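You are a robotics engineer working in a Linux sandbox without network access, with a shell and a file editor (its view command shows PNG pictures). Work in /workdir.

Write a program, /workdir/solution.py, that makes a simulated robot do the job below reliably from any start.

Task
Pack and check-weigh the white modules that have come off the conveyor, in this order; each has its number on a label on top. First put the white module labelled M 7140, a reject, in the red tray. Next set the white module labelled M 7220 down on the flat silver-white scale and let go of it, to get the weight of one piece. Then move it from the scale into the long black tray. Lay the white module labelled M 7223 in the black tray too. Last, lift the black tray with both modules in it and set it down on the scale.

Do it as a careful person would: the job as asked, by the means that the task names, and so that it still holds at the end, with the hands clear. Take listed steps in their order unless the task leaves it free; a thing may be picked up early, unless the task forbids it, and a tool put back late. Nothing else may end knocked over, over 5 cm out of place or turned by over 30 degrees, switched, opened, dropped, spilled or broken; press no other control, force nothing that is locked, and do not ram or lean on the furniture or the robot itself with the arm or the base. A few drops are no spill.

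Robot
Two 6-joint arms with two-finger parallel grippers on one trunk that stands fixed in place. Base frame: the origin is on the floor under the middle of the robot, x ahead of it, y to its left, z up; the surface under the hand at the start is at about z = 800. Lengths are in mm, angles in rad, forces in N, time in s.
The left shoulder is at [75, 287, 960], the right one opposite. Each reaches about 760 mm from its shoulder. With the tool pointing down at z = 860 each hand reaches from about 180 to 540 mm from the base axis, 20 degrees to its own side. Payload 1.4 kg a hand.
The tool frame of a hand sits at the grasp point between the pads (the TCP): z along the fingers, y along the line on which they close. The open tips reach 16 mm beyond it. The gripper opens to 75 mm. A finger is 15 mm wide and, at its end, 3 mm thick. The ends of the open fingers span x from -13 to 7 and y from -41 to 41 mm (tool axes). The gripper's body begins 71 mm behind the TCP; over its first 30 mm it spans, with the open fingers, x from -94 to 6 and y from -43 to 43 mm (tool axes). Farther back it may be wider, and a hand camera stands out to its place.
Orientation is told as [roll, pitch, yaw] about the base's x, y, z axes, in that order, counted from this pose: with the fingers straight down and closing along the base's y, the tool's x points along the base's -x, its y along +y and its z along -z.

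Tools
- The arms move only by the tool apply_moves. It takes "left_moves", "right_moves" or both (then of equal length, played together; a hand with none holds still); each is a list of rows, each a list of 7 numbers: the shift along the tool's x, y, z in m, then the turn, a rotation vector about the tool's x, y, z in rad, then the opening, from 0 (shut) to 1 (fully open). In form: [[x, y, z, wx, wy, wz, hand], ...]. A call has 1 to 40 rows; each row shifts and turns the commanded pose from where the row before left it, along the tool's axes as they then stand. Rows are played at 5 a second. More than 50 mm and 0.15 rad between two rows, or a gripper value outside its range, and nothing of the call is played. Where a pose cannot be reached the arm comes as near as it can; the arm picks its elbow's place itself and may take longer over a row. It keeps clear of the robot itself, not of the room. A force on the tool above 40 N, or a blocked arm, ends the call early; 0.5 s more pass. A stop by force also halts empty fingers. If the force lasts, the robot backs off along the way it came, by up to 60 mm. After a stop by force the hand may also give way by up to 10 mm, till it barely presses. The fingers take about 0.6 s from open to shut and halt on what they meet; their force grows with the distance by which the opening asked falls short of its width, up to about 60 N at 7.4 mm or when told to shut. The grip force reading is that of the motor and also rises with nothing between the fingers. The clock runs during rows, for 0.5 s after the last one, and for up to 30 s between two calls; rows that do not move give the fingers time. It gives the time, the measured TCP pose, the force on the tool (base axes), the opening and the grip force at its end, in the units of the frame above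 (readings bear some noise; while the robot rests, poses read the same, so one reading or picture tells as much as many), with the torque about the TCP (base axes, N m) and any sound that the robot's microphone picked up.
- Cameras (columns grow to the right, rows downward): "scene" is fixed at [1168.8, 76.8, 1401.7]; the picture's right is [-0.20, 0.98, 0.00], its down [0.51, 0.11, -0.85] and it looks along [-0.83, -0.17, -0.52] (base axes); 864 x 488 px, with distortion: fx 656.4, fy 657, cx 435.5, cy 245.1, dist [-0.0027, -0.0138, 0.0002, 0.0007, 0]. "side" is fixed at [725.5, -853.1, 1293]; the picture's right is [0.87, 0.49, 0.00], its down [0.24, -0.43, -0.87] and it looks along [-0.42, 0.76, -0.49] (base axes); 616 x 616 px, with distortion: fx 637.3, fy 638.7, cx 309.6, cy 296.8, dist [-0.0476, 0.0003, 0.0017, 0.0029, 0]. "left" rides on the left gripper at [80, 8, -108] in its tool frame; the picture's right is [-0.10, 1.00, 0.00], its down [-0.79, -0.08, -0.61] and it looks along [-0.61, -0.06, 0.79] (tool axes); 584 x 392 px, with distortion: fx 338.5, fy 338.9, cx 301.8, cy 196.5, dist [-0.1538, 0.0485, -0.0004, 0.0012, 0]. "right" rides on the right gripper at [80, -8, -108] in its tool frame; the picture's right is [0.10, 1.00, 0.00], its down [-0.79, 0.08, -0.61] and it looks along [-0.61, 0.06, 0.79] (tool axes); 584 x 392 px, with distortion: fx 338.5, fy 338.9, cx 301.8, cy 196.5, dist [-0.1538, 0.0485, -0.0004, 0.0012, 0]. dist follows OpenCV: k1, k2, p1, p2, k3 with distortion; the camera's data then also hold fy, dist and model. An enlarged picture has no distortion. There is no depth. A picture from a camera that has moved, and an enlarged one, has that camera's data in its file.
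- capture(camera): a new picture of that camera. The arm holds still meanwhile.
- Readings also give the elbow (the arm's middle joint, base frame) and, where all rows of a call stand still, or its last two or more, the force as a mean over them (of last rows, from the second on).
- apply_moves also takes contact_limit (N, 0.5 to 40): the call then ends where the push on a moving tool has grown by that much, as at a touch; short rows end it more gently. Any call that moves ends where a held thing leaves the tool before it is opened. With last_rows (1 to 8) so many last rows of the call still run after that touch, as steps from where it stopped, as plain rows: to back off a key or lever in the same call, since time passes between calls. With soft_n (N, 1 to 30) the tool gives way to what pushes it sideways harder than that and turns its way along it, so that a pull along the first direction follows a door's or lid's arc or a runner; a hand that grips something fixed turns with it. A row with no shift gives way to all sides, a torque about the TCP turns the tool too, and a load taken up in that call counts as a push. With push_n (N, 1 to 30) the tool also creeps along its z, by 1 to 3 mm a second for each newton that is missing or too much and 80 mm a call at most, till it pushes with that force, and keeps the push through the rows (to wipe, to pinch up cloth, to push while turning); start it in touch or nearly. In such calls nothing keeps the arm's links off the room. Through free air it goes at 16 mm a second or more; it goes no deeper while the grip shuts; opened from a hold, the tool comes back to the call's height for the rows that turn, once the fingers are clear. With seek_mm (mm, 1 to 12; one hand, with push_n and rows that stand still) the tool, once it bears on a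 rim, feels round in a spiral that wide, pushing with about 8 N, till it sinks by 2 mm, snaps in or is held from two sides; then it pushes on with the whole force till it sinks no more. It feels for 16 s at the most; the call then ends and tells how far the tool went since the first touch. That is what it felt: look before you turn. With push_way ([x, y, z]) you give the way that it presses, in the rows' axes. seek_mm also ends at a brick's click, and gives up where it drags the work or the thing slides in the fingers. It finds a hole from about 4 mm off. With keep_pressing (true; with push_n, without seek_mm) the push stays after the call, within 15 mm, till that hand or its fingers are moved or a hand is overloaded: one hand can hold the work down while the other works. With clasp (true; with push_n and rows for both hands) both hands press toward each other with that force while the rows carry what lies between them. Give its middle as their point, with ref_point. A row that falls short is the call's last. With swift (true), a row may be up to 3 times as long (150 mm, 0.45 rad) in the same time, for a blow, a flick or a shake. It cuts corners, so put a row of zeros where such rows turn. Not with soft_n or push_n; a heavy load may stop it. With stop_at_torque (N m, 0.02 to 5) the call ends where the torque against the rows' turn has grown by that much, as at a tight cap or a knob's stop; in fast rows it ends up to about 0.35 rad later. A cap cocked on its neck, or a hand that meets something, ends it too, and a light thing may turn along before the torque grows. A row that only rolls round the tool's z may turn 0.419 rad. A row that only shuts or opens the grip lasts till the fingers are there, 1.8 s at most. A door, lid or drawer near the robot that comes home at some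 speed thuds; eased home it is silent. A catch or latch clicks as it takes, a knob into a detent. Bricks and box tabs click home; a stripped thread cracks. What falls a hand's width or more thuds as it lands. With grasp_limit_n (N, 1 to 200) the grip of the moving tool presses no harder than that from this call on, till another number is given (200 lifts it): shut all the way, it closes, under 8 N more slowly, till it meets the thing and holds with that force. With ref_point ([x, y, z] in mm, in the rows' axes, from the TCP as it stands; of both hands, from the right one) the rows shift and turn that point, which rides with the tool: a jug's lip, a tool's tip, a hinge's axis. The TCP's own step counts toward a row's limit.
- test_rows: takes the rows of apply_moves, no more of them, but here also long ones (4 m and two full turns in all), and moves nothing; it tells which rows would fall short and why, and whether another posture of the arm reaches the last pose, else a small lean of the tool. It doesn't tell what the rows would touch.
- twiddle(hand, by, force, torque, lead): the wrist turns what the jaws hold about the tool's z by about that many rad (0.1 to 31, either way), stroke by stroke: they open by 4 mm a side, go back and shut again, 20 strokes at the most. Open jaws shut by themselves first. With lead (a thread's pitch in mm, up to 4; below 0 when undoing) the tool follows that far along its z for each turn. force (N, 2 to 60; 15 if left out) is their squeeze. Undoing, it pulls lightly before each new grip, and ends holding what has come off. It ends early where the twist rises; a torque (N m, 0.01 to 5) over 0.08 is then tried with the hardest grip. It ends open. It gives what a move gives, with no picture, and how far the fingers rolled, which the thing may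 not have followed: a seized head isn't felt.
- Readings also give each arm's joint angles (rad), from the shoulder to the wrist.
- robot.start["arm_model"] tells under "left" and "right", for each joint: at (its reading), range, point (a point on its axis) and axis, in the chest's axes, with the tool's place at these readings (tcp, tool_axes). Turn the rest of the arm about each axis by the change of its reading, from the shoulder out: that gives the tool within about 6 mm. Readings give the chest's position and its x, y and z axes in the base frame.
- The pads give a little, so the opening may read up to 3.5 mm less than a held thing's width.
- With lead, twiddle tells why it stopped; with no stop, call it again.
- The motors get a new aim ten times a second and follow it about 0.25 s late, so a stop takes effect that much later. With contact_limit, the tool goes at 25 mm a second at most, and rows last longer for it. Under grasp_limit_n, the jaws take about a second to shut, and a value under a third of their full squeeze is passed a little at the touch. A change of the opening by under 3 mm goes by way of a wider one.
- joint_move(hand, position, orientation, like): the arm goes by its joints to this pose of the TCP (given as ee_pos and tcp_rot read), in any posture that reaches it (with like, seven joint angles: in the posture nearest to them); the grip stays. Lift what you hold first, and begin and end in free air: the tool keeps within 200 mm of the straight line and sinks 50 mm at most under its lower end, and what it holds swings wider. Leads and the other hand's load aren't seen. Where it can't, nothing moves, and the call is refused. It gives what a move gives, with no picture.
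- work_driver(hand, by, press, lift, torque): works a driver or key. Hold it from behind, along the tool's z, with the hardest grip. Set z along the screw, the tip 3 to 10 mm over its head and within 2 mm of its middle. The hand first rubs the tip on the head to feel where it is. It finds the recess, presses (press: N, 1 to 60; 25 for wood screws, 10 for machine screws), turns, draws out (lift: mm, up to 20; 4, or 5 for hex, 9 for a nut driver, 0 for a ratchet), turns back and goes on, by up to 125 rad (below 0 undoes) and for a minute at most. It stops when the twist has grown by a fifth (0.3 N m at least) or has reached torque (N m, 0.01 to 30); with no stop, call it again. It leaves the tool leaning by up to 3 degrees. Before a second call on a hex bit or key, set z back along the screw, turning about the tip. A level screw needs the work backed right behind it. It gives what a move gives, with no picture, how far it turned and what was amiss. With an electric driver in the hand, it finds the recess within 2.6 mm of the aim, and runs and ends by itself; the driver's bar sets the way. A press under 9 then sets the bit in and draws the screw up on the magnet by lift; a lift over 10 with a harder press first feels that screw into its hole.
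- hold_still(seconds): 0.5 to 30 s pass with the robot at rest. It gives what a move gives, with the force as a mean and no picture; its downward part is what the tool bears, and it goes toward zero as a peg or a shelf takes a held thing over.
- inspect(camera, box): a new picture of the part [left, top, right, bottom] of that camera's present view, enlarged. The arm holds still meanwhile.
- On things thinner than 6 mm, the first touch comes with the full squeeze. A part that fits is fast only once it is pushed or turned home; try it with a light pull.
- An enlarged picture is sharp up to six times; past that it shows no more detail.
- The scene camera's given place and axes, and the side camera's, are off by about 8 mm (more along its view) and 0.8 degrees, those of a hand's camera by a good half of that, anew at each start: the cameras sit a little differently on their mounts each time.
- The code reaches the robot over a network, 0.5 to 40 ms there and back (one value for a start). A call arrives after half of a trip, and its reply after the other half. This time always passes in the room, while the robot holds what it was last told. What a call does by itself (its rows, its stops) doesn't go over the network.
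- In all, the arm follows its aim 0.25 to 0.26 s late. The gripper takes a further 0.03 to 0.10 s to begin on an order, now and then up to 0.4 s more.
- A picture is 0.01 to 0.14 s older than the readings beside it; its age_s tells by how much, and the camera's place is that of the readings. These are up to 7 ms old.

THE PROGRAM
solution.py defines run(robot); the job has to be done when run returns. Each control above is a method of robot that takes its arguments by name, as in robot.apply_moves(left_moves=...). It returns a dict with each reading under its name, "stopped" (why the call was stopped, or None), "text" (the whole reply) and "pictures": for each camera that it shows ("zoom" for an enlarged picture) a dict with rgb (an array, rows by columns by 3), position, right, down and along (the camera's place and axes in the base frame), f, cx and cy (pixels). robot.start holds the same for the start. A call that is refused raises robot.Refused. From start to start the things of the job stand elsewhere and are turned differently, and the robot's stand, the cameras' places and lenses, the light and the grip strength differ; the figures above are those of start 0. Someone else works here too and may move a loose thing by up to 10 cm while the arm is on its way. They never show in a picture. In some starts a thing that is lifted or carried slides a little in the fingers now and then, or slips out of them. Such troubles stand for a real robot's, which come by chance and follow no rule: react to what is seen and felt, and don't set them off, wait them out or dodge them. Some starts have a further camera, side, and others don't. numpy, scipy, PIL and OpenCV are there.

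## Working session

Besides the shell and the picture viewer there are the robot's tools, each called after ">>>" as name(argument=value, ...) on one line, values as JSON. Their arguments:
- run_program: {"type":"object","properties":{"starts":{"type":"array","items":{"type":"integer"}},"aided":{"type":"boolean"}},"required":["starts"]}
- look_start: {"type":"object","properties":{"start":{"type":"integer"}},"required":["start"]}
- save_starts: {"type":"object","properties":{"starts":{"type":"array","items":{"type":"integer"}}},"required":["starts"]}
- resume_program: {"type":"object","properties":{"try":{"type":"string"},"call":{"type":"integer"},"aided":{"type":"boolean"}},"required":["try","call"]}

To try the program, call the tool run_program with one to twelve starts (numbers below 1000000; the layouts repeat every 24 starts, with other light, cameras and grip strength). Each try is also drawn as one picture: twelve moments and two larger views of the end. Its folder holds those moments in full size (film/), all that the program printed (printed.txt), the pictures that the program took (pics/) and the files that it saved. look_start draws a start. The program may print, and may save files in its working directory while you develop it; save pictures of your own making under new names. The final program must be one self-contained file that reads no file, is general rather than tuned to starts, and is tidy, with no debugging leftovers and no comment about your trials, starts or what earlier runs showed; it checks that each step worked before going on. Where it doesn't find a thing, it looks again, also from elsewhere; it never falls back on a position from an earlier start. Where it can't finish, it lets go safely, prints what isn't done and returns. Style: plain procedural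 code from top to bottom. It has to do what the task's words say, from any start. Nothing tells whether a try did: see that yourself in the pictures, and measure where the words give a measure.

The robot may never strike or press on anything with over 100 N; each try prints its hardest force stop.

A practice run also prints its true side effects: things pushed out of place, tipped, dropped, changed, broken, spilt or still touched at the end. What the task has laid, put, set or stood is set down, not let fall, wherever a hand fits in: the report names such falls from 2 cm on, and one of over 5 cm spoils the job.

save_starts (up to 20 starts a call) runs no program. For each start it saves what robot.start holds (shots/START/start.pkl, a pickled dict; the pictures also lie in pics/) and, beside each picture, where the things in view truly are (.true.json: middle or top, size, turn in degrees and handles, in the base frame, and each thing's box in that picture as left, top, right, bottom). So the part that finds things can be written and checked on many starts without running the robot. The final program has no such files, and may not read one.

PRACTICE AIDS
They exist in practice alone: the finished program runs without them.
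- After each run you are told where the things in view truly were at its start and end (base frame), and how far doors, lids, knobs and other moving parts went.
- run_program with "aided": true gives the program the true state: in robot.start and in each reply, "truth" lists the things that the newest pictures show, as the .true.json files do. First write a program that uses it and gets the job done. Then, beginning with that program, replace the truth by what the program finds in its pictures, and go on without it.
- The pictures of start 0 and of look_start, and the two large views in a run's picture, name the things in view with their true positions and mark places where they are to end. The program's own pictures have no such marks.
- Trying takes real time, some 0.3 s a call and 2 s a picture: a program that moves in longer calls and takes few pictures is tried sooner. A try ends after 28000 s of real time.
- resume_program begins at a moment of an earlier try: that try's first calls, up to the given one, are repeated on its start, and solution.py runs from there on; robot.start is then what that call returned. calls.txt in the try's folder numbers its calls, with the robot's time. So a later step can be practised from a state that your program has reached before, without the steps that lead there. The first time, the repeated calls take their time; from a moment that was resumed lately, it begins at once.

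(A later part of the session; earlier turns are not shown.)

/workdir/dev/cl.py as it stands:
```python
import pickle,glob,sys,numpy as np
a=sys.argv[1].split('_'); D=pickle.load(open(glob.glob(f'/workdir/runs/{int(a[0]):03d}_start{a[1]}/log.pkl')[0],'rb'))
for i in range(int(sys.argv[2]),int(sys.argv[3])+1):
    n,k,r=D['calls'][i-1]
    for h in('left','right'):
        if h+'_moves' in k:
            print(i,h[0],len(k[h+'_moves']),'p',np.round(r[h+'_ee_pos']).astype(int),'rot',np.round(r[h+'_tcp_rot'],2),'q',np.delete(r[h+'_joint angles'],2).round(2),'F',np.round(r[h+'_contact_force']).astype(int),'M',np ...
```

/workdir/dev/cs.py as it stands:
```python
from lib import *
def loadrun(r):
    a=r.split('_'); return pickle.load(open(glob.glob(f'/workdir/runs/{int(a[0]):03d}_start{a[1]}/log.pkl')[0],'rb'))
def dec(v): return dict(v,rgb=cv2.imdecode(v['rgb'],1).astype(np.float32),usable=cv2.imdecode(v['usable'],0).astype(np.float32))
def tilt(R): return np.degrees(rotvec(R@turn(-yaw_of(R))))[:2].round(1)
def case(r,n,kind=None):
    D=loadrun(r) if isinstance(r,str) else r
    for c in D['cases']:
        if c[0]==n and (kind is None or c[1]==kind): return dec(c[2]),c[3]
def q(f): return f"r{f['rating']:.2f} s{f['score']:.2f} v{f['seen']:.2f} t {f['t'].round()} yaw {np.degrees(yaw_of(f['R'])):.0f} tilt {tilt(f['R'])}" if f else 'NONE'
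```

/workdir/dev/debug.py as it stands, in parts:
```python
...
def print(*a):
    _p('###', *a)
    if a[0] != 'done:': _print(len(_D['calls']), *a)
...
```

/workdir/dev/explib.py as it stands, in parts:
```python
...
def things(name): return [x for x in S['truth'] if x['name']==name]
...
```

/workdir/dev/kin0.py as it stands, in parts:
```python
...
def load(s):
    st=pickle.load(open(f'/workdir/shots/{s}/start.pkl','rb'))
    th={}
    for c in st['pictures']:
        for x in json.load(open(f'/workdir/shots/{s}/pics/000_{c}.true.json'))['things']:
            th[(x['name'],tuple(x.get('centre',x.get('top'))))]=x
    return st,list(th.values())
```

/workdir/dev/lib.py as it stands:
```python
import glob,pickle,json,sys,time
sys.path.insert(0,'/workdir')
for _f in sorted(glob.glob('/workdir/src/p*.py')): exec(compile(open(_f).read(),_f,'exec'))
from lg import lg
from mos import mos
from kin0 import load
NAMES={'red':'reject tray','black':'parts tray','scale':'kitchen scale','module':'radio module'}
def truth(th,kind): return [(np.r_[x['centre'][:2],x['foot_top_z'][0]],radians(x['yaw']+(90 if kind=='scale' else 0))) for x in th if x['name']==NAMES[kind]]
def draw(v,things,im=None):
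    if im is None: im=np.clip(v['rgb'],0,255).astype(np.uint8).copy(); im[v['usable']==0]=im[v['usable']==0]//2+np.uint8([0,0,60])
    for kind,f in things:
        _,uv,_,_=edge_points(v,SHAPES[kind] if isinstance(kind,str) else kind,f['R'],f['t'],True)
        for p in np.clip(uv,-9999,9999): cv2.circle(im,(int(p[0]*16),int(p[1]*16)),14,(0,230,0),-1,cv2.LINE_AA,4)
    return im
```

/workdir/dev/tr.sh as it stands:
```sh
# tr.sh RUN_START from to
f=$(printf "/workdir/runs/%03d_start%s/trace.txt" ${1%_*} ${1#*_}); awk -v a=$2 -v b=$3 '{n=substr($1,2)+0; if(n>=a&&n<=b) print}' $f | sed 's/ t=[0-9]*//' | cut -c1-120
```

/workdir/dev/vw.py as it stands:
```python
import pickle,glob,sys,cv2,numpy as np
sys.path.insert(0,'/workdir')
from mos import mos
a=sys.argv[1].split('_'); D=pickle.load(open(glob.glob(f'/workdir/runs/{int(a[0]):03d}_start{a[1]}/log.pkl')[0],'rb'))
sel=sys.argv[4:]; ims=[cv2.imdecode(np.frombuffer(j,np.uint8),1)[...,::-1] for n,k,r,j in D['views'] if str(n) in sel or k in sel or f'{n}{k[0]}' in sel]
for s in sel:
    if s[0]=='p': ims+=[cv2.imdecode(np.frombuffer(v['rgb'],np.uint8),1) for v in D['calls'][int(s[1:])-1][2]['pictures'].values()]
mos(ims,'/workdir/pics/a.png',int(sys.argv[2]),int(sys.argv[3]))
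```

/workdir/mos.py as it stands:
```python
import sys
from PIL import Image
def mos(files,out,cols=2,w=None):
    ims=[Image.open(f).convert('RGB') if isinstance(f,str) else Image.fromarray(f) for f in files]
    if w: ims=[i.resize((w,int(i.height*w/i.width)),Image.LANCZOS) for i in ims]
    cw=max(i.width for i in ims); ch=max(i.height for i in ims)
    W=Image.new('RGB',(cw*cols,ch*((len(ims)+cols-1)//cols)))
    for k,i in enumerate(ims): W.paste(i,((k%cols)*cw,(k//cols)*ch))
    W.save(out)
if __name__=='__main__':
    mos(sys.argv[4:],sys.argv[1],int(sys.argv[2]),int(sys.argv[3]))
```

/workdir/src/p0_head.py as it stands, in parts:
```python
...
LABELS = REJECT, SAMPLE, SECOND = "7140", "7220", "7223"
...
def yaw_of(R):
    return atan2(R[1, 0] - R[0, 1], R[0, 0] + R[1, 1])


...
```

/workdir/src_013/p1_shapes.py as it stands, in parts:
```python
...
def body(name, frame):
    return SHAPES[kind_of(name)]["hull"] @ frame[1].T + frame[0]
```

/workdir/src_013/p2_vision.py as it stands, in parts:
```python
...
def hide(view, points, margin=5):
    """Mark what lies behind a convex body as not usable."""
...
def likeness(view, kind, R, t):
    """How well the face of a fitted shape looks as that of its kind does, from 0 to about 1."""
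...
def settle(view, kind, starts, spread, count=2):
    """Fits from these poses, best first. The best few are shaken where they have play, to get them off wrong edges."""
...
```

View /workdir/pics/a.png

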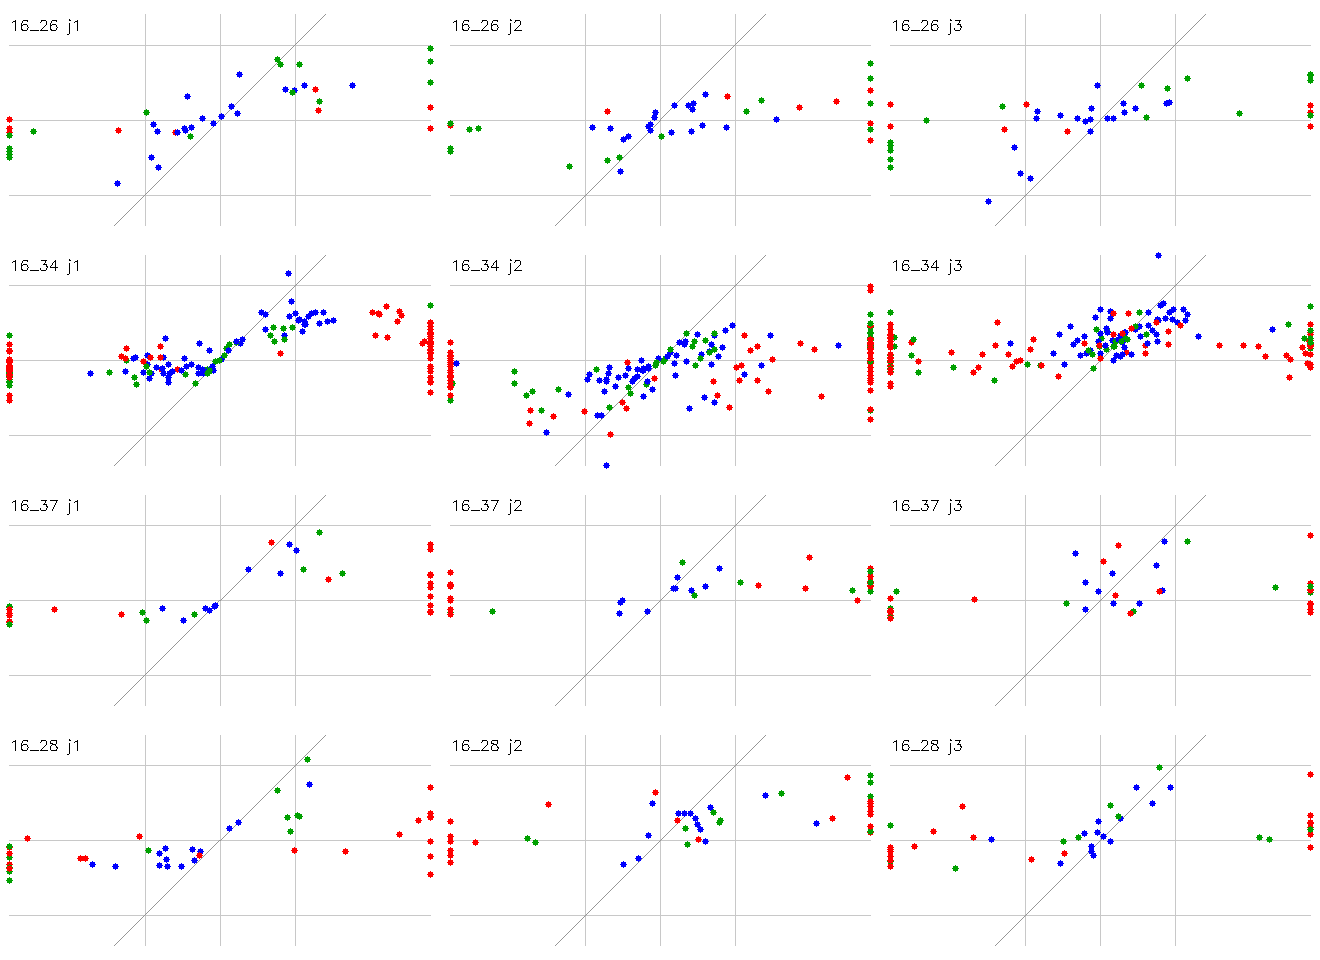

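```bash
cd /workdir/dev && cat > d15.py <<'E'
from cs import *
D=loadrun(sys.argv[1]); ims=[]
for n in map(int,sys.argv[2:]):
    v,(kind,job,a,r)=case(D,n,'place')
    t,R=job.things[kind]
    v=dict(v,usable=v['usable'].copy())
    for name in LABELS:
        if not job.load or job.load.name not in (name,'black'): hide(v,body(name,job.things[name]))
    print(n,a,'was',t.round(),round(np.degrees(yaw_of(R))),q(r))
    for sp in (a[0],[25,25,3,.012,.012,.2],[15,15,10,.05,.05,.1]):
        f=settle(v,kind,[(R,t)],sp)[0]; print('   ',sp,q(f),'like',round(likeness(v,kind,f['R'],f['t']),2))
        if sp is a[0] or sp[2]==10: ims.append(draw(v,[(kind,f)]))
mos(ims,'/workdir/pics/a.png',4,440)
E
python3 d15.py 16_26 114 126 138 147
```

```text
114 ([3, 3, 2, 0.01, 0.01, 0.03], 0) was [597. -54. 819.] 90 NONE
    [3, 3, 2, 0.01, 0.01, 0.03] r0.24 s0.33 v0.29 t [597. -53. 820.] yaw 90 tilt [ 0.1 -0.1] like 1.04
    [25, 25, 3, 0.012, 0.012, 0.2] r0.43 s0.51 v0.39 t [613. -54. 821.] yaw 90 tilt [ 0.  -0.2] like 1.11
    [15, 15, 10, 0.05, 0.05, 0.1] r0.54 s0.65 v0.38 t [610. -56. 826.] yaw 90 tilt [0.1 0. ] like 1.11
126 ([3, 3, 2, 0.01, 0.01, 0.03], 0) was [599. -52. 819.] 90 NONE
    [3, 3, 2, 0.01, 0.01, 0.03] r0.12 s0.19 v0.33 t [598. -54. 818.] yaw 90 tilt [ 0.1 -0.1] like 0.83
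    [25, 25, 3, 0.012, 0.012, 0.2] r0.44 s0.59 v0.45 t [616. -55. 820.] yaw 90 tilt [ 0.  -0.2] like 0.96
    [15, 15, 10, 0.05, 0.05, 0.1] r0.49 s0.65 v0.43 t [613. -57. 824.] yaw 90 tilt [-0.2  0.2] like 0.96
138 ([3, 3, 2, 0.01, 0.01, 0.03], 0) was [597. -53. 818.] 90 NONE
    [3, 3, 2, 0.01, 0.01, 0.03] r0.16 s0.25 v0.32 t [597. -52. 818.] yaw 90 tilt [ 0.2 -0.1] like 0.93
    [25, 25, 3, 0.012, 0.012, 0.2] r0.44 s0.53 v0.46 t [613. -53. 820.] yaw 90 tilt [ 0.1 -0.3] like 1.04
    [15, 15, 10, 0.05, 0.05, 0.1] r0.53 s0.64 v0.45 t [610. -56. 826.] yaw 90 tilt [ 0.1 -0.1] like 1.05
147 ([3, 3, 2, 0.01, 0.01, 0.03], 0) was [598. -53. 820.] 90 NONE
    [3, 3, 2, 0.01, 0.01, 0.03] r0.10 s0.17 v0.36 t [598. -54. 820.] yaw 90 tilt [-0.1 -0.1] like 0.85
    [25, 25, 3, 0.012, 0.012, 0.2] r0.48 s0.65 v0.42 t [612. -56. 822.] yaw 90 tilt [-0.2 -0.3] like 0.96
    [15, 15, 10, 0.05, 0.05, 0.1] r0.49 s0.66 v0.41 t [611. -56. 823.] yaw 90 tilt [ 0.1 -0.4] like 0.96
```

View /workdir/pics/a.png

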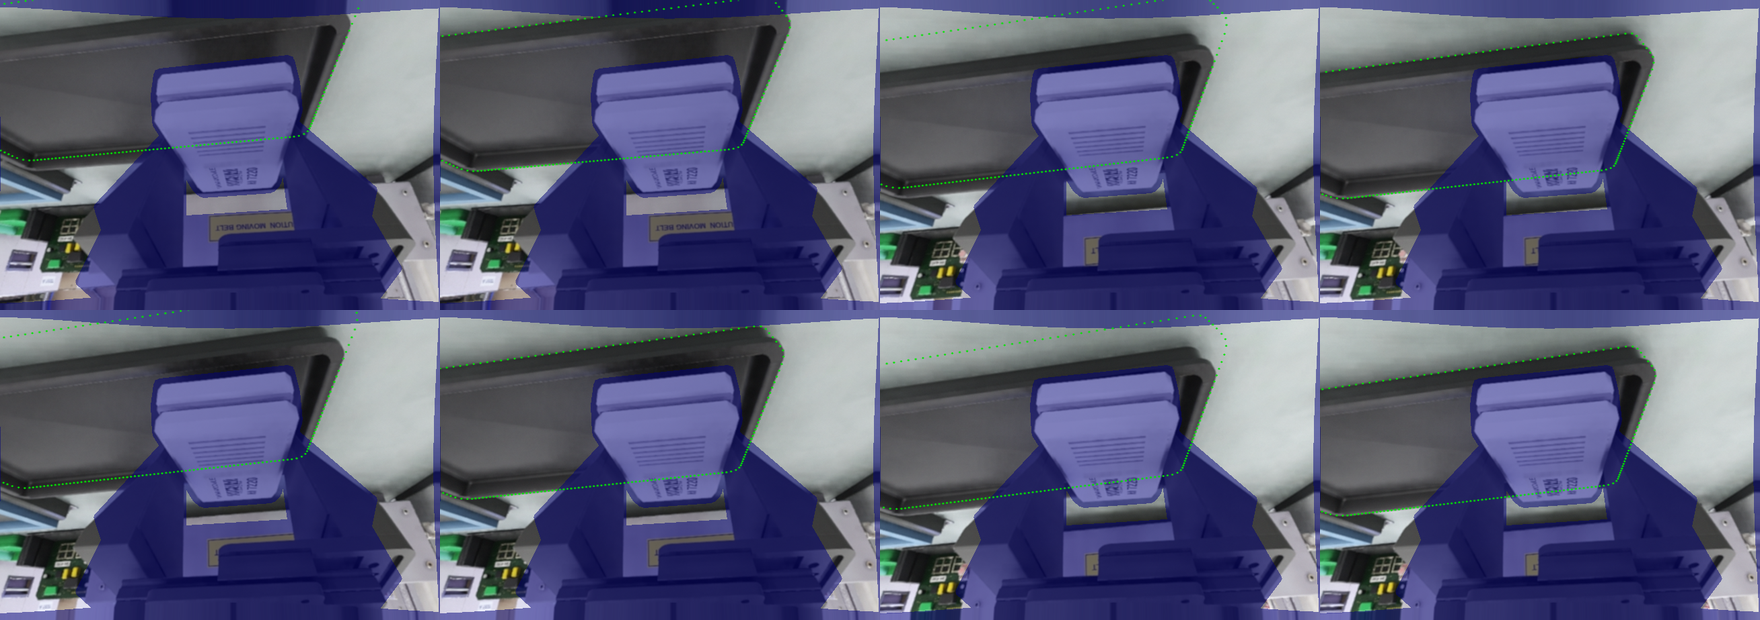

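```bash
cd /workdir/dev && sh tr.sh 16_34 140 200 | grep -v seat; echo ...; sh tr.sh 16_34 280 329 | grep -v seat; echo ...; sh tr.sh 16_34 470 556 | grep -v seat
```

```text
[143] module 7223 r0.63 s0.63 v0.98 tilt [0.3, 1.4]
[143]    -> 7223 [412, 2, 802] 92 
[146] module 7223 r0.61 s0.61 v1.00 tilt [-0.1, 0.3]
[146]    -> 7223 [415, 3, 802] 93 
[149] module 7223 r0.68 s0.71 v0.87 tilt [0.1, -0.1]
[149]    -> 7223 [387, 80, 802] 89 
[152] module 7223 r0.62 s0.62 v1.00 tilt [-0.5, -0.2]
[152]    -> 7223 [392, 77, 803] 90 
[155] module 7223 r0.57 s0.57 v1.00 tilt [0.2, -0.5]
[155]    -> 7223 [388, 77, 802] 89 
[158] module 7223 r0.49 s0.55 v1.00 tilt [-0.8, -0.1]
[158]    -> 7223 [386, 71, 800] 90 
[160] hold 7223 61.1 tool in thing [30.9, 0.4, 22.8]
[168] place black r0.43 s0.66 v0.46 tilt [0.1, 0.2] shift [1, 2, -1]
[168]    -> black [614, 37, 804] 39 
[172] place black NONE shift None
[176] place black r0.42 s0.64 v0.46 tilt [0.1, 0.3] shift [1, 0, 0]
[176]    -> black [615, 37, 804] 39 
[180] place black NONE shift None
[184] place black r0.42 s0.66 v0.45 tilt [-0.0, 0.1] shift [1, 0, 0]
[184]    -> black [615, 37, 804] 39 
[188] place black NONE shift None
[192] place black r0.42 s0.65 v0.44 tilt [0.0, 0.1] shift [0, 0, 0]
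[192]    -> black [615, 37, 804] 39 
[196] place black NONE shift None
[196] ### setback: could not set the module down in the black tray
...
[282] module 7223 r0.42 s0.47 v1.00 tilt [0.1, 0.9]
[282]    -> 7223 [390, 64, 802] 93 
[285] module 7223 r0.59 s0.59 v1.00 tilt [-0.6, -1.3]
[285]    -> 7223 [387, 59, 800] 93 
[288] module 7223 r0.55 s0.58 v1.00 tilt [-0.3, -0.2]
[288]    -> 7223 [388, 60, 801] 94 
[291] module 7223 r0.46 s0.51 v1.00 tilt [-0.1, -0.1]
[291]    -> 7223 [388, 62, 801] 94 
[293] hold 7223 61.5 tool in thing [28.6, -2.2, 27.7]
[301] place black r0.40 s0.60 v0.44 tilt [-0.0, 0.1] shift [2, 6, 0]
[301]    -> black [614, 37, 803] 39 
[305] place black NONE shift None
[309] place black r0.43 s0.65 v0.44 tilt [0.0, 0.1] shift [2, -1, 0]
[309]    -> black [616, 37, 803] 39 
[313] place black NONE shift None
[317] place black r0.43 s0.66 v0.45 tilt [-0.0, 0.0] shift [0, 0, 0]
[317]    -> black [616, 36, 803] 39 
[321] place black NONE shift None
[325] place black r0.42 s0.65 v0.44 tilt [0.0, 0.1] shift [0, 0, 0]
[325]    -> black [615, 36, 803] 39 
[329] place black NONE shift None
[329] ### setback: could not set the module down in the black tray
...
[472] module 7223 r0.61 s0.61 v1.00 tilt [0.1, 1.2]
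[472]    -> 7223 [405, 47, 802] 95 
[475] module 7223 r0.53 s0.53 v1.00 tilt [-0.9, -0.4]
[475]    -> 7223 [401, 41, 799] 96 
[478] module 7223 r0.51 s0.57 v1.00 tilt [-0.2, -0.0]
[478]    -> 7223 [403, 43, 800] 96 
[481] module 7223 r0.48 s0.54 v1.00 tilt [-0.6, -0.5]
[481]    -> 7223 [403, 43, 800] 96 
[484] hold 7223 61.7 tool in thing [28.7, -2.3, 21.8]
[492] place black r0.38 s0.54 v0.29 tilt [-0.0, 0.1] shift [-4, -2, 0]
[492]    -> black [610, 32, 803] 39 
[498] place black r0.43 s0.66 v0.32 tilt [-0.1, 0.1] shift [0, -2, 1]
[498]    -> black [610, 31, 804] 39 
[505] touch 2.5 xy [2, -2] F [-6.8, 2.9, -1.8]
[505]    -> 7223 [669, 74, 818] 129 
[509] module 7223 r0.74 s0.78 v0.85 tilt [0.4, 0.8]
[509]    -> 7223 [665, 85, 807] 129 
[509] place black r0.35 s0.61 v0.25 tilt [-0.2, 0.4] shift [1, 2, 0]
[513] place black r0.62 s0.65 v0.79 tilt [0.1, 0.7] shift [2, 4, -3]
[513]    -> black [613, 34, 802] 40 
[513] ### done: lay M 7223 in the black tray
[516] place scale r0.59 s0.67 v0.66 tilt [-0.4, -0.7] shift [1, 2, 1]
[516]    -> scale [451, 332, 797] 2 
[519] place black r0.61 s0.65 v0.78 tilt [0.2, 0.8] shift [-2, 0, -1]
[519]    -> black [613, 34, 803] 40 
[519] PINCH left lean 31 [-2, 64, 22]
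[522] place black r0.35 s0.57 v0.42 tilt [-1.0, 0.3] shift [-1, 1, -1]
[522]    -> black [613, 37, 802] 40 
[525] place black NONE shift None
[525] ### setback: the black tray has moved
[530] place scale r0.63 s0.70 v0.72 tilt [0.8, -1.3] shift [3, 1, 2]
[530]    -> scale [450, 332, 797] 2 
[533] place black r0.62 s0.65 v0.81 tilt [0.3, 0.9] shift [-2, -2, -1]
[533]    -> black [613, 34, 803] 40 
[533] PINCH left lean 31 [-2, 64, 22]
[536] place black r0.34 s0.55 v0.39 tilt [-0.6, 0.3] shift [-2, -1, -1]
[536]    -> black [611, 34, 802] 40 
[539] place black NONE shift None
[539] ### setback: the black tray has moved
[544] place scale r0.63 s0.69 v0.72 tilt [0.2, -1.0] shift [3, 1, 2]
[544]    -> scale [451, 332, 797] 2 
[547] place black r0.64 s0.66 v0.81 tilt [0.4, 0.7] shift [0, 1, -1]
[547]    -> black [613, 34, 803] 40 
[547] PINCH left lean 31 [-2, 64, 22]
[550] place black r0.31 s0.52 v0.39 tilt [-0.8, 0.2] shift [-1, 1, -1]
[550]    -> black [612, 36, 801] 40 
[553] place black NONE shift None
[553] ### setback: the black tray has moved
```

```bash
cd /workdir/dev && python3 d15.py 16_34 168 172 180 522 525 539
```

```text
168 ([25, 25, 3, 0.012, 0.012, 0.2], 120) was [613.  35. 804.] 40 r0.43 s0.66 v0.46 t [614.  37. 804.] yaw 39 tilt [0.1 0.2]
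    [25, 25, 3, 0.012, 0.012, 0.2] r0.42 s0.64 v0.46 t [614.  37. 804.] yaw 39 tilt [0.1 0.2] like 0.83
    [25, 25, 3, 0.012, 0.012, 0.2] r0.42 s0.64 v0.46 t [614.  37. 804.] yaw 39 tilt [0.1 0.2] like 0.83
    [15, 15, 10, 0.05, 0.05, 0.1] r0.42 s0.64 v0.46 t [613.  38. 804.] yaw 39 tilt [0.3 0.4] like 0.83
172 ([3, 3, 2, 0.01, 0.01, 0.03], 0) was [614.  37. 804.] 39 NONE
    [3, 3, 2, 0.01, 0.01, 0.03] r0.21 s0.35 v0.23 t [613.  36. 804.] yaw 39 tilt [-0.   0.2] like 0.92
    [25, 25, 3, 0.012, 0.012, 0.2] r0.25 s0.43 v0.24 t [612.  34. 804.] yaw 42 tilt [0.1 0.2] like 0.9
    [15, 15, 10, 0.05, 0.05, 0.1] r0.26 s0.45 v0.24 t [613.  32. 803.] yaw 41 tilt [ 0.1 -0.5] like 0.9
180 ([3, 3, 2, 0.01, 0.01, 0.03], 0) was [615.  37. 804.] 39 NONE
    [3, 3, 2, 0.01, 0.01, 0.03] r0.23 s0.38 v0.23 t [614.  36. 804.] yaw 39 tilt [0.1 0.4] like 0.93
    [25, 25, 3, 0.012, 0.012, 0.2] r0.23 s0.40 v0.23 t [612.  33. 803.] yaw 42 tilt [0.1 0.2] like 0.9
    [15, 15, 10, 0.05, 0.05, 0.1] r0.24 s0.42 v0.24 t [613.  33. 803.] yaw 41 tilt [ 0.  -0.3] like 0.91
522 ([3, 12, 8, 0.04, 0.04, 0.07], 110) was [613.  34. 803.] 40 r0.35 s0.57 v0.42 t [612.  35. 801.] yaw 40 tilt [-1.   0.3]
    [3, 12, 8, 0.04, 0.04, 0.07] r0.35 s0.57 v0.42 t [612.  35. 801.] yaw 40 tilt [-1.   0.3] like 0.8
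    [25, 25, 3, 0.012, 0.012, 0.2] r0.31 s0.50 v0.39 t [608.  32. 802.] yaw 40 tilt [-0.1  0.1] like 0.81
    [15, 15, 10, 0.05, 0.05, 0.1] r0.34 s0.56 v0.41 t [611.  34. 802.] yaw 40 tilt [-0.8  0.4] like 0.8
525 ([2, 6, 4, 0.015, 0.015, 0.03], 0) was [613.  37. 802.] 40 NONE
    [2, 6, 4, 0.015, 0.015, 0.03] r0.23 s0.38 v0.38 t [614.  35. 800.] yaw 40 tilt [0.1 0.1] like 0.79
    [25, 25, 3, 0.012, 0.012, 0.2] r0.23 s0.39 v0.38 t [615.  36. 800.] yaw 40 tilt [0.1 0. ] like 0.79
    [15, 15, 10, 0.05, 0.05, 0.1] r0.23 s0.39 v0.38 t [614.  35. 800.] yaw 40 tilt [ 0.2 -0.1] like 0.79
539 ([2, 6, 4, 0.015, 0.015, 0.03], 0) was [611.  34. 802.] 40 NONE
    [2, 6, 4, 0.015, 0.015, 0.03] r0.21 s0.35 v0.38 t [611.  33. 801.] yaw 40 tilt [0.  0.1] like 0.81
    [25, 25, 3, 0.012, 0.012, 0.2] r0.21 s0.34 v0.38 t [611.  33. 801.] yaw 40 tilt [0.  0.1] like 0.81
    [15, 15, 10, 0.05, 0.05, 0.1] r0.21 s0.34 v0.38 t [612.  33. 801.] yaw 40 tilt [-0.   0.1] like 0.81
```

View /workdir/pics/a.png

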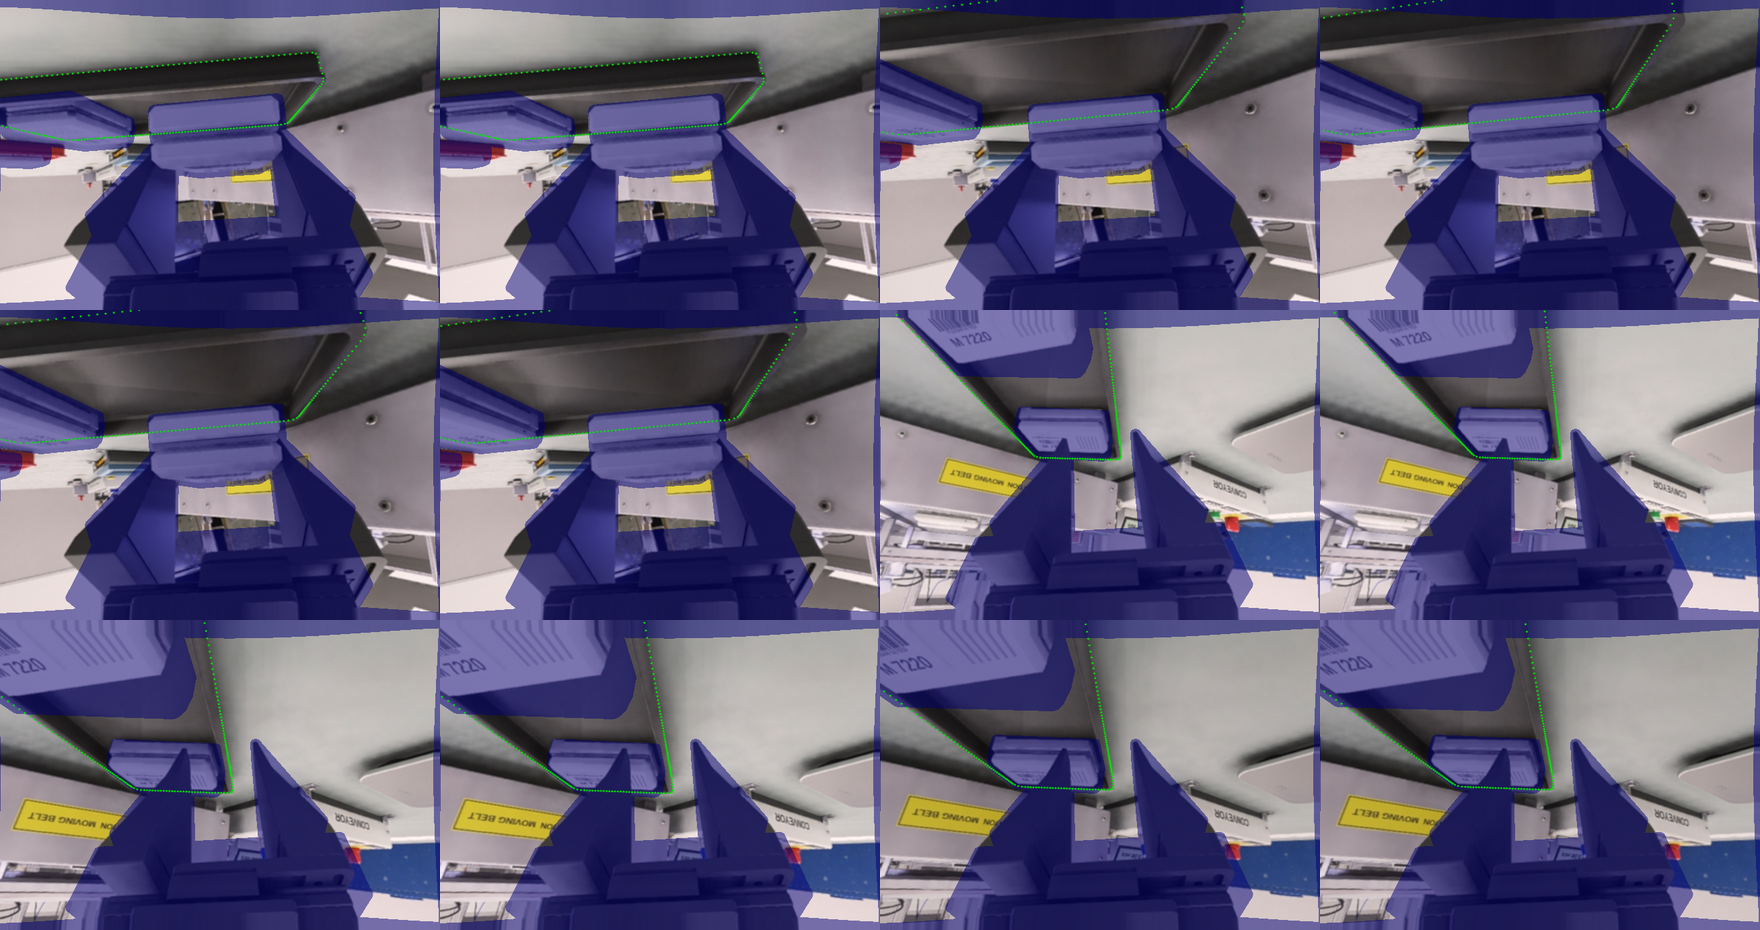

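```bash
cd /workdir && ls runs/016_start26/film; grep -n "^14[89]\|^259\|^260\|^372" runs/016_start26/calls.txt | cut -c1-300; python3 - <<'E'
import pickle
D=pickle.load(open('runs/016_start26/log.pkl','rb'))
import numpy as np
for i in (149,259,260):
    n,k,r=D['calls'][i-1]; print(i,r['stopped'],{a:b for a,b in r.items() if a.startswith('left') or a=='t'}); print(np.round(k['left_moves'][:5],3))
E
```

```text
00_0s.png
01_21s.png
02_56s.png
03_89s.png
04_121s.png
05_174s.png
06_216s.png
07_288s.png
08_358s.png
09_446s.png
10_622s.png
11_664s.png
148:148 214.3 s apply_moves
149:149 215.9 s apply_moves
259:259 359.1 s apply_moves
260:260 360.6 s apply_moves
372:372 533.8 s apply_moves
149 stopped in row 4 (left hand): the force on the tool passed its limit at 40 N (the readings are from after the stop); the commanded pose is now the measured one {'t': 215.9, 'left_ee_pos': [556.1, 39.6, 863.9], 'left_tcp_rot': [0.023, -0.436, -0.017], 'left_contact_force': [-1.2, 1.0, -6.0], 'left_moment': [0.03, 0.07, 0.0], 'left_grip_width': 61.6, 'left_grasp_force': 60.7, 'left_joint angles': [0.515, 1.114, 0.0, 0.599, 1.052, 1.794, 0.459], 'left_elbow': [286.5, 173.9, 1077.4], "left joints allow a turn about the tool's z of": [2.618, -1.571]}
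[[-0.003 -0.    -0.005  0.     0.     0.     0.   ]
 [-0.007 -0.    -0.012  0.     0.     0.     0.   ]
 [-0.007 -0.    -0.012  0.     0.     0.     0.   ]
 [-0.003 -0.    -0.005  0.     0.     0.     0.   ]
 [ 0.     0.001 -0.     0.    -0.    -0.     0.   ]]
259 stopped in row 2 (left hand): the arm was blocked; the commanded pose is now the measured one {'t': 359.1, 'left_ee_pos': [621.3, 22.0, 967.1], 'left_tcp_rot': [-0.133, -0.794, 0.054], 'left_contact_force': [-4.3, 3.0, 0.2], 'left_moment': [0.06, 0.49, -0.07], 'left_grip_width': 61.4, 'left_grasp_force': 60.0, 'left_joint angles': [0.503, 1.044, 0.0, 0.466, 0.864, 1.834, 0.394], 'left_elbow': [277.8, 181.4, 1090.1], "left joints allow a turn about the tool's z of": [0.175, -1.571]}
[[ 0.006  0.003  0.005 -0.007  0.02   0.01   0.   ]
 [ 0.006  0.003  0.006 -0.007  0.02   0.01   0.   ]]
260 stopped in row 3 (left hand): the force on the tool passed its limit at 40 N (the readings are from after the stop); the commanded pose is now the measured one {'t': 360.6, 'left_ee_pos': [606.2, 29.3, 909.1], 'left_tcp_rot': [-0.044, -0.677, -0.005], 'left_contact_force': [8.2, -3.7, -4.5], 'left_mean force': [-21.8, 12.74, -6.87], 'left_moment': [0.05, 0.06, -0.02], 'left_grip_width': 61.4, 'left_grasp_force': 59.4, 'left_joint angles': [0.504, 1.068, 0.0, 0.592, 0.852, 1.834, 0.396], 'left_elbow': [281.0, 180.4, 1086.4], "left joints allow a turn about the tool's z of": [2.443, -1.571]}
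[[0. 0. 0. 0. 0. 0. 0.]
 [0. 0. 0. 0. 0. 0. 0.]
 [0. 0. 0. 0. 0. 0. 0.]]
```

View /workdir/runs/016_start26/film.png

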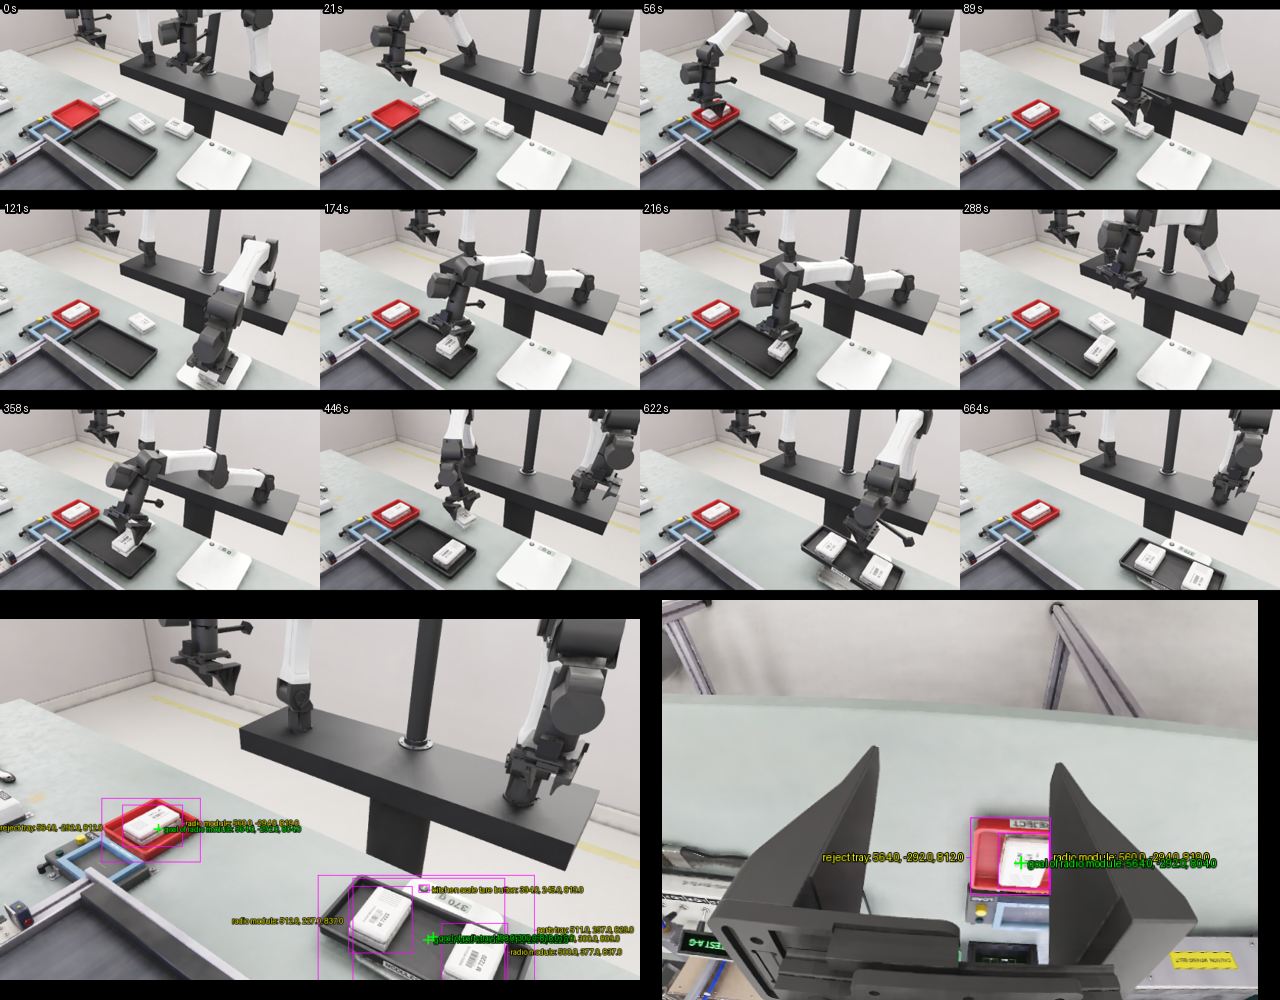

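```bash
cd /workdir/dev && python3 vw.py 16_26 4 440 161 228 231 p238 241b 245b 257b 265b; python3 cl.py 16_26 229 246 | cut -c1-120; sh tr.sh 16_26 265 380 | grep -v "^.....    ->" | head -60
```

```text
229 l 5 p [558  47 899] rot [-0.08 -0.53  0.04] q [0.49 0.88 0.93 0.82 1.76 0.46] F [ 4 -1  2] M [0.  0.1 0. ] w 75 
232 l 9 p [574  49 858] rot [-0.06 -0.53  0.03] q [0.48 0.98 0.91 0.75 1.76 0.44] F [-8  4  2] M [ 0.  -0.   0.1] w 75 
233 l 1 p [575  49 858] rot [-0.06 -0.54  0.03] q [0.48 0.98 0.91 0.75 1.77 0.44] F [-8  3  4] M [0.1 0.2 0. ] w 75 
234 l 4 p [583  48 859] rot [-0.06 -0.56  0.04] q [0.48 0.99 0.9  0.72 1.78 0.44] F [-2  1  3] M [ 0.1  0.4 -0. ] w 61 
235 l 7 p [577  52 887] rot [-0.04 -0.53  0.03] q [0.48 1.01 0.74 0.91 1.78 0.44] F [-8  4 -3] M [ 0.  -0.1  0. ] w 61 
236 l 3 p [580  48 901] rot [-0.06 -0.55  0.03] q [0.48 1.01 0.69 0.93 1.78 0.44] F [-4  2 -2] M [0. 0. 0.] w 61 
239 l 11 p [534  16 910] rot [-0.11 -0.87  0.1 ] q [0.63 0.61 1.49 0.26 2.01 0.5 ] F [ 7 -6  0] M [ 0.1  0.1 -0. ] w 61 
242 l 7 p [591  20 941] rot [-0.17 -0.97  0.14] q [0.57 0.7  1.31 0.22 1.98 0.41] F [-6  4 -1] M [-0.1 -0.1  0.1] w 61 
243 l 2 p [594  21 930] rot [-0.14 -0.96  0.12] q [0.56 0.73 1.28 0.23 1.98 0.41] F [-10   6  -3] M [ 0.  -0.1  0. ] w 6
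246 l 7 p [556  24 952] rot [-0.1  -0.74  0.05] q [0.56 0.71 1.09 0.64 1.88 0.46] F [ 6 -4  1] M [0.  0.1 0. ] w 61 
[265] place black r0.58 s0.64 v0.81 tilt [0.7, -1.0] shift [-8, -4, -3]
[265] PICK 7220 left lean 30 [0, 0, 22]
[269] module 7220 r0.70 s0.70 v1.00 tilt [0.7, 0.5]
[272] module 7220 r0.74 s0.76 v0.92 tilt [-0.2, 0.3]
[275] module 7220 r0.76 s0.76 v1.00 tilt [-0.2, -0.8]
[277] hold 7220 61.4 tool in thing [-0.2, 1.0, 22.8]
[280] seat [3.5, -0.1, 21.5] lean 29.8 w 61.4 z 889.3
[285] seat [3.6, -0.2, 21.4] lean 29.4 w 61.4 z 889.9
[285] place black r0.48 s0.64 v0.43 tilt [-0.1, -0.1] shift [3, 2, 1]
[291] seat [2.5, -0.3, 25.5] lean 30.2 w 61.4 z 891.7
[291] place black r0.25 s0.36 v0.29 tilt [-0.1, -0.1] shift [0, 2, 1]
[300] touch -2.7 xy [0, 0] F [-9.7, 5.9, -2.3]
[304] module 7220 r0.76 s0.80 v0.86 tilt [-0.0, 0.6]
[304] place black r0.57 s0.70 v0.44 tilt [0.1, 0.2] shift [3, -1, 0]
[304] ### done: lay M 7220 in the black tray
[308] place black r0.64 s0.79 v0.67 tilt [-0.8, -1.0] shift [3, 25, -29]
[308] PICK 7223 right lean 25 [16, 0, 22]
[311] module 7223 r0.79 s0.79 v1.00 tilt [1.2, 0.5]
[314] module 7223 r0.78 s0.78 v1.00 tilt [0.1, -0.1]
[316] hold 7223 61.5 tool in thing [17.5, -1.6, 20.1]
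[320] seat [20.8, 0.6, 19.8] lean 24.3 w 61.5 z 868.8
[325] seat [20.2, 0.2, 20.5] lean 24.4 w 61.5 z 865.5
[325] place black r0.36 s0.64 v0.42 tilt [0.1, 0.0] shift [4, -3, 2]
[329] seat [20.6, 0.2, 20.8] lean 24.4 w 61.5 z 864.6
[329] place black r0.32 s0.49 v0.26 tilt [0.2, -0.0] shift [-1, -1, 1]
[341] touch 2.4 xy [6, 1] F [-3.2, -0.7, 2.4]
[345] module 7223 r0.75 s0.75 v1.00 tilt [-0.3, 1.4]
[345] place black r0.50 s0.69 v0.47 tilt [-0.3, -0.5] shift [-3, 4, 0]
[345] ### done: lay M 7223 in the black tray
[349] place scale r0.73 s0.79 v0.79 tilt [5.0, 0.3] shift [-14, 4, -3]
[352] place black r0.43 s0.75 v0.56 tilt [-4.8, 0.8] shift [-10, -47, 24]
[355] place black r0.61 s0.72 v0.74 tilt [-1.7, 0.4] shift [-3, 0, 1]
[355] PINCH left lean 26 [0, 64, 22]
[358] place black r0.46 s0.58 v0.43 tilt [1.3, -0.7] shift [6, 0, 7]
[363] place black r0.50 s0.69 v0.29 tilt [-0.0, 0.0] shift [1, 0, 0]
[369] touch -7.5 xy [-2, 1] F [1.1, -1.0, -2.2]
[370] hold black 3.5 tool in thing [0.3, 66.7, 25.5]
[372] ### setback: stopped in row 2 (left hand): the force on the tool passed its limit at 40 N (the readings are from a
[374] ### while setting down: stopped in row 4 (left hand): the force on the tool passed its limit at 40 N (the readings
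[376] ### while clearing the hand: stopped in row 4 (left hand): the force on the tool passed its limit at 40 N (the rea
[377] ### while clearing the hand: stopped in row 5 (left hand): the force on the tool passed its limit at 40 N (the rea
[380] place scale r0.67 s0.76 v0.66 tilt [4.7, -0.5] shift [1, 13, 1]
```

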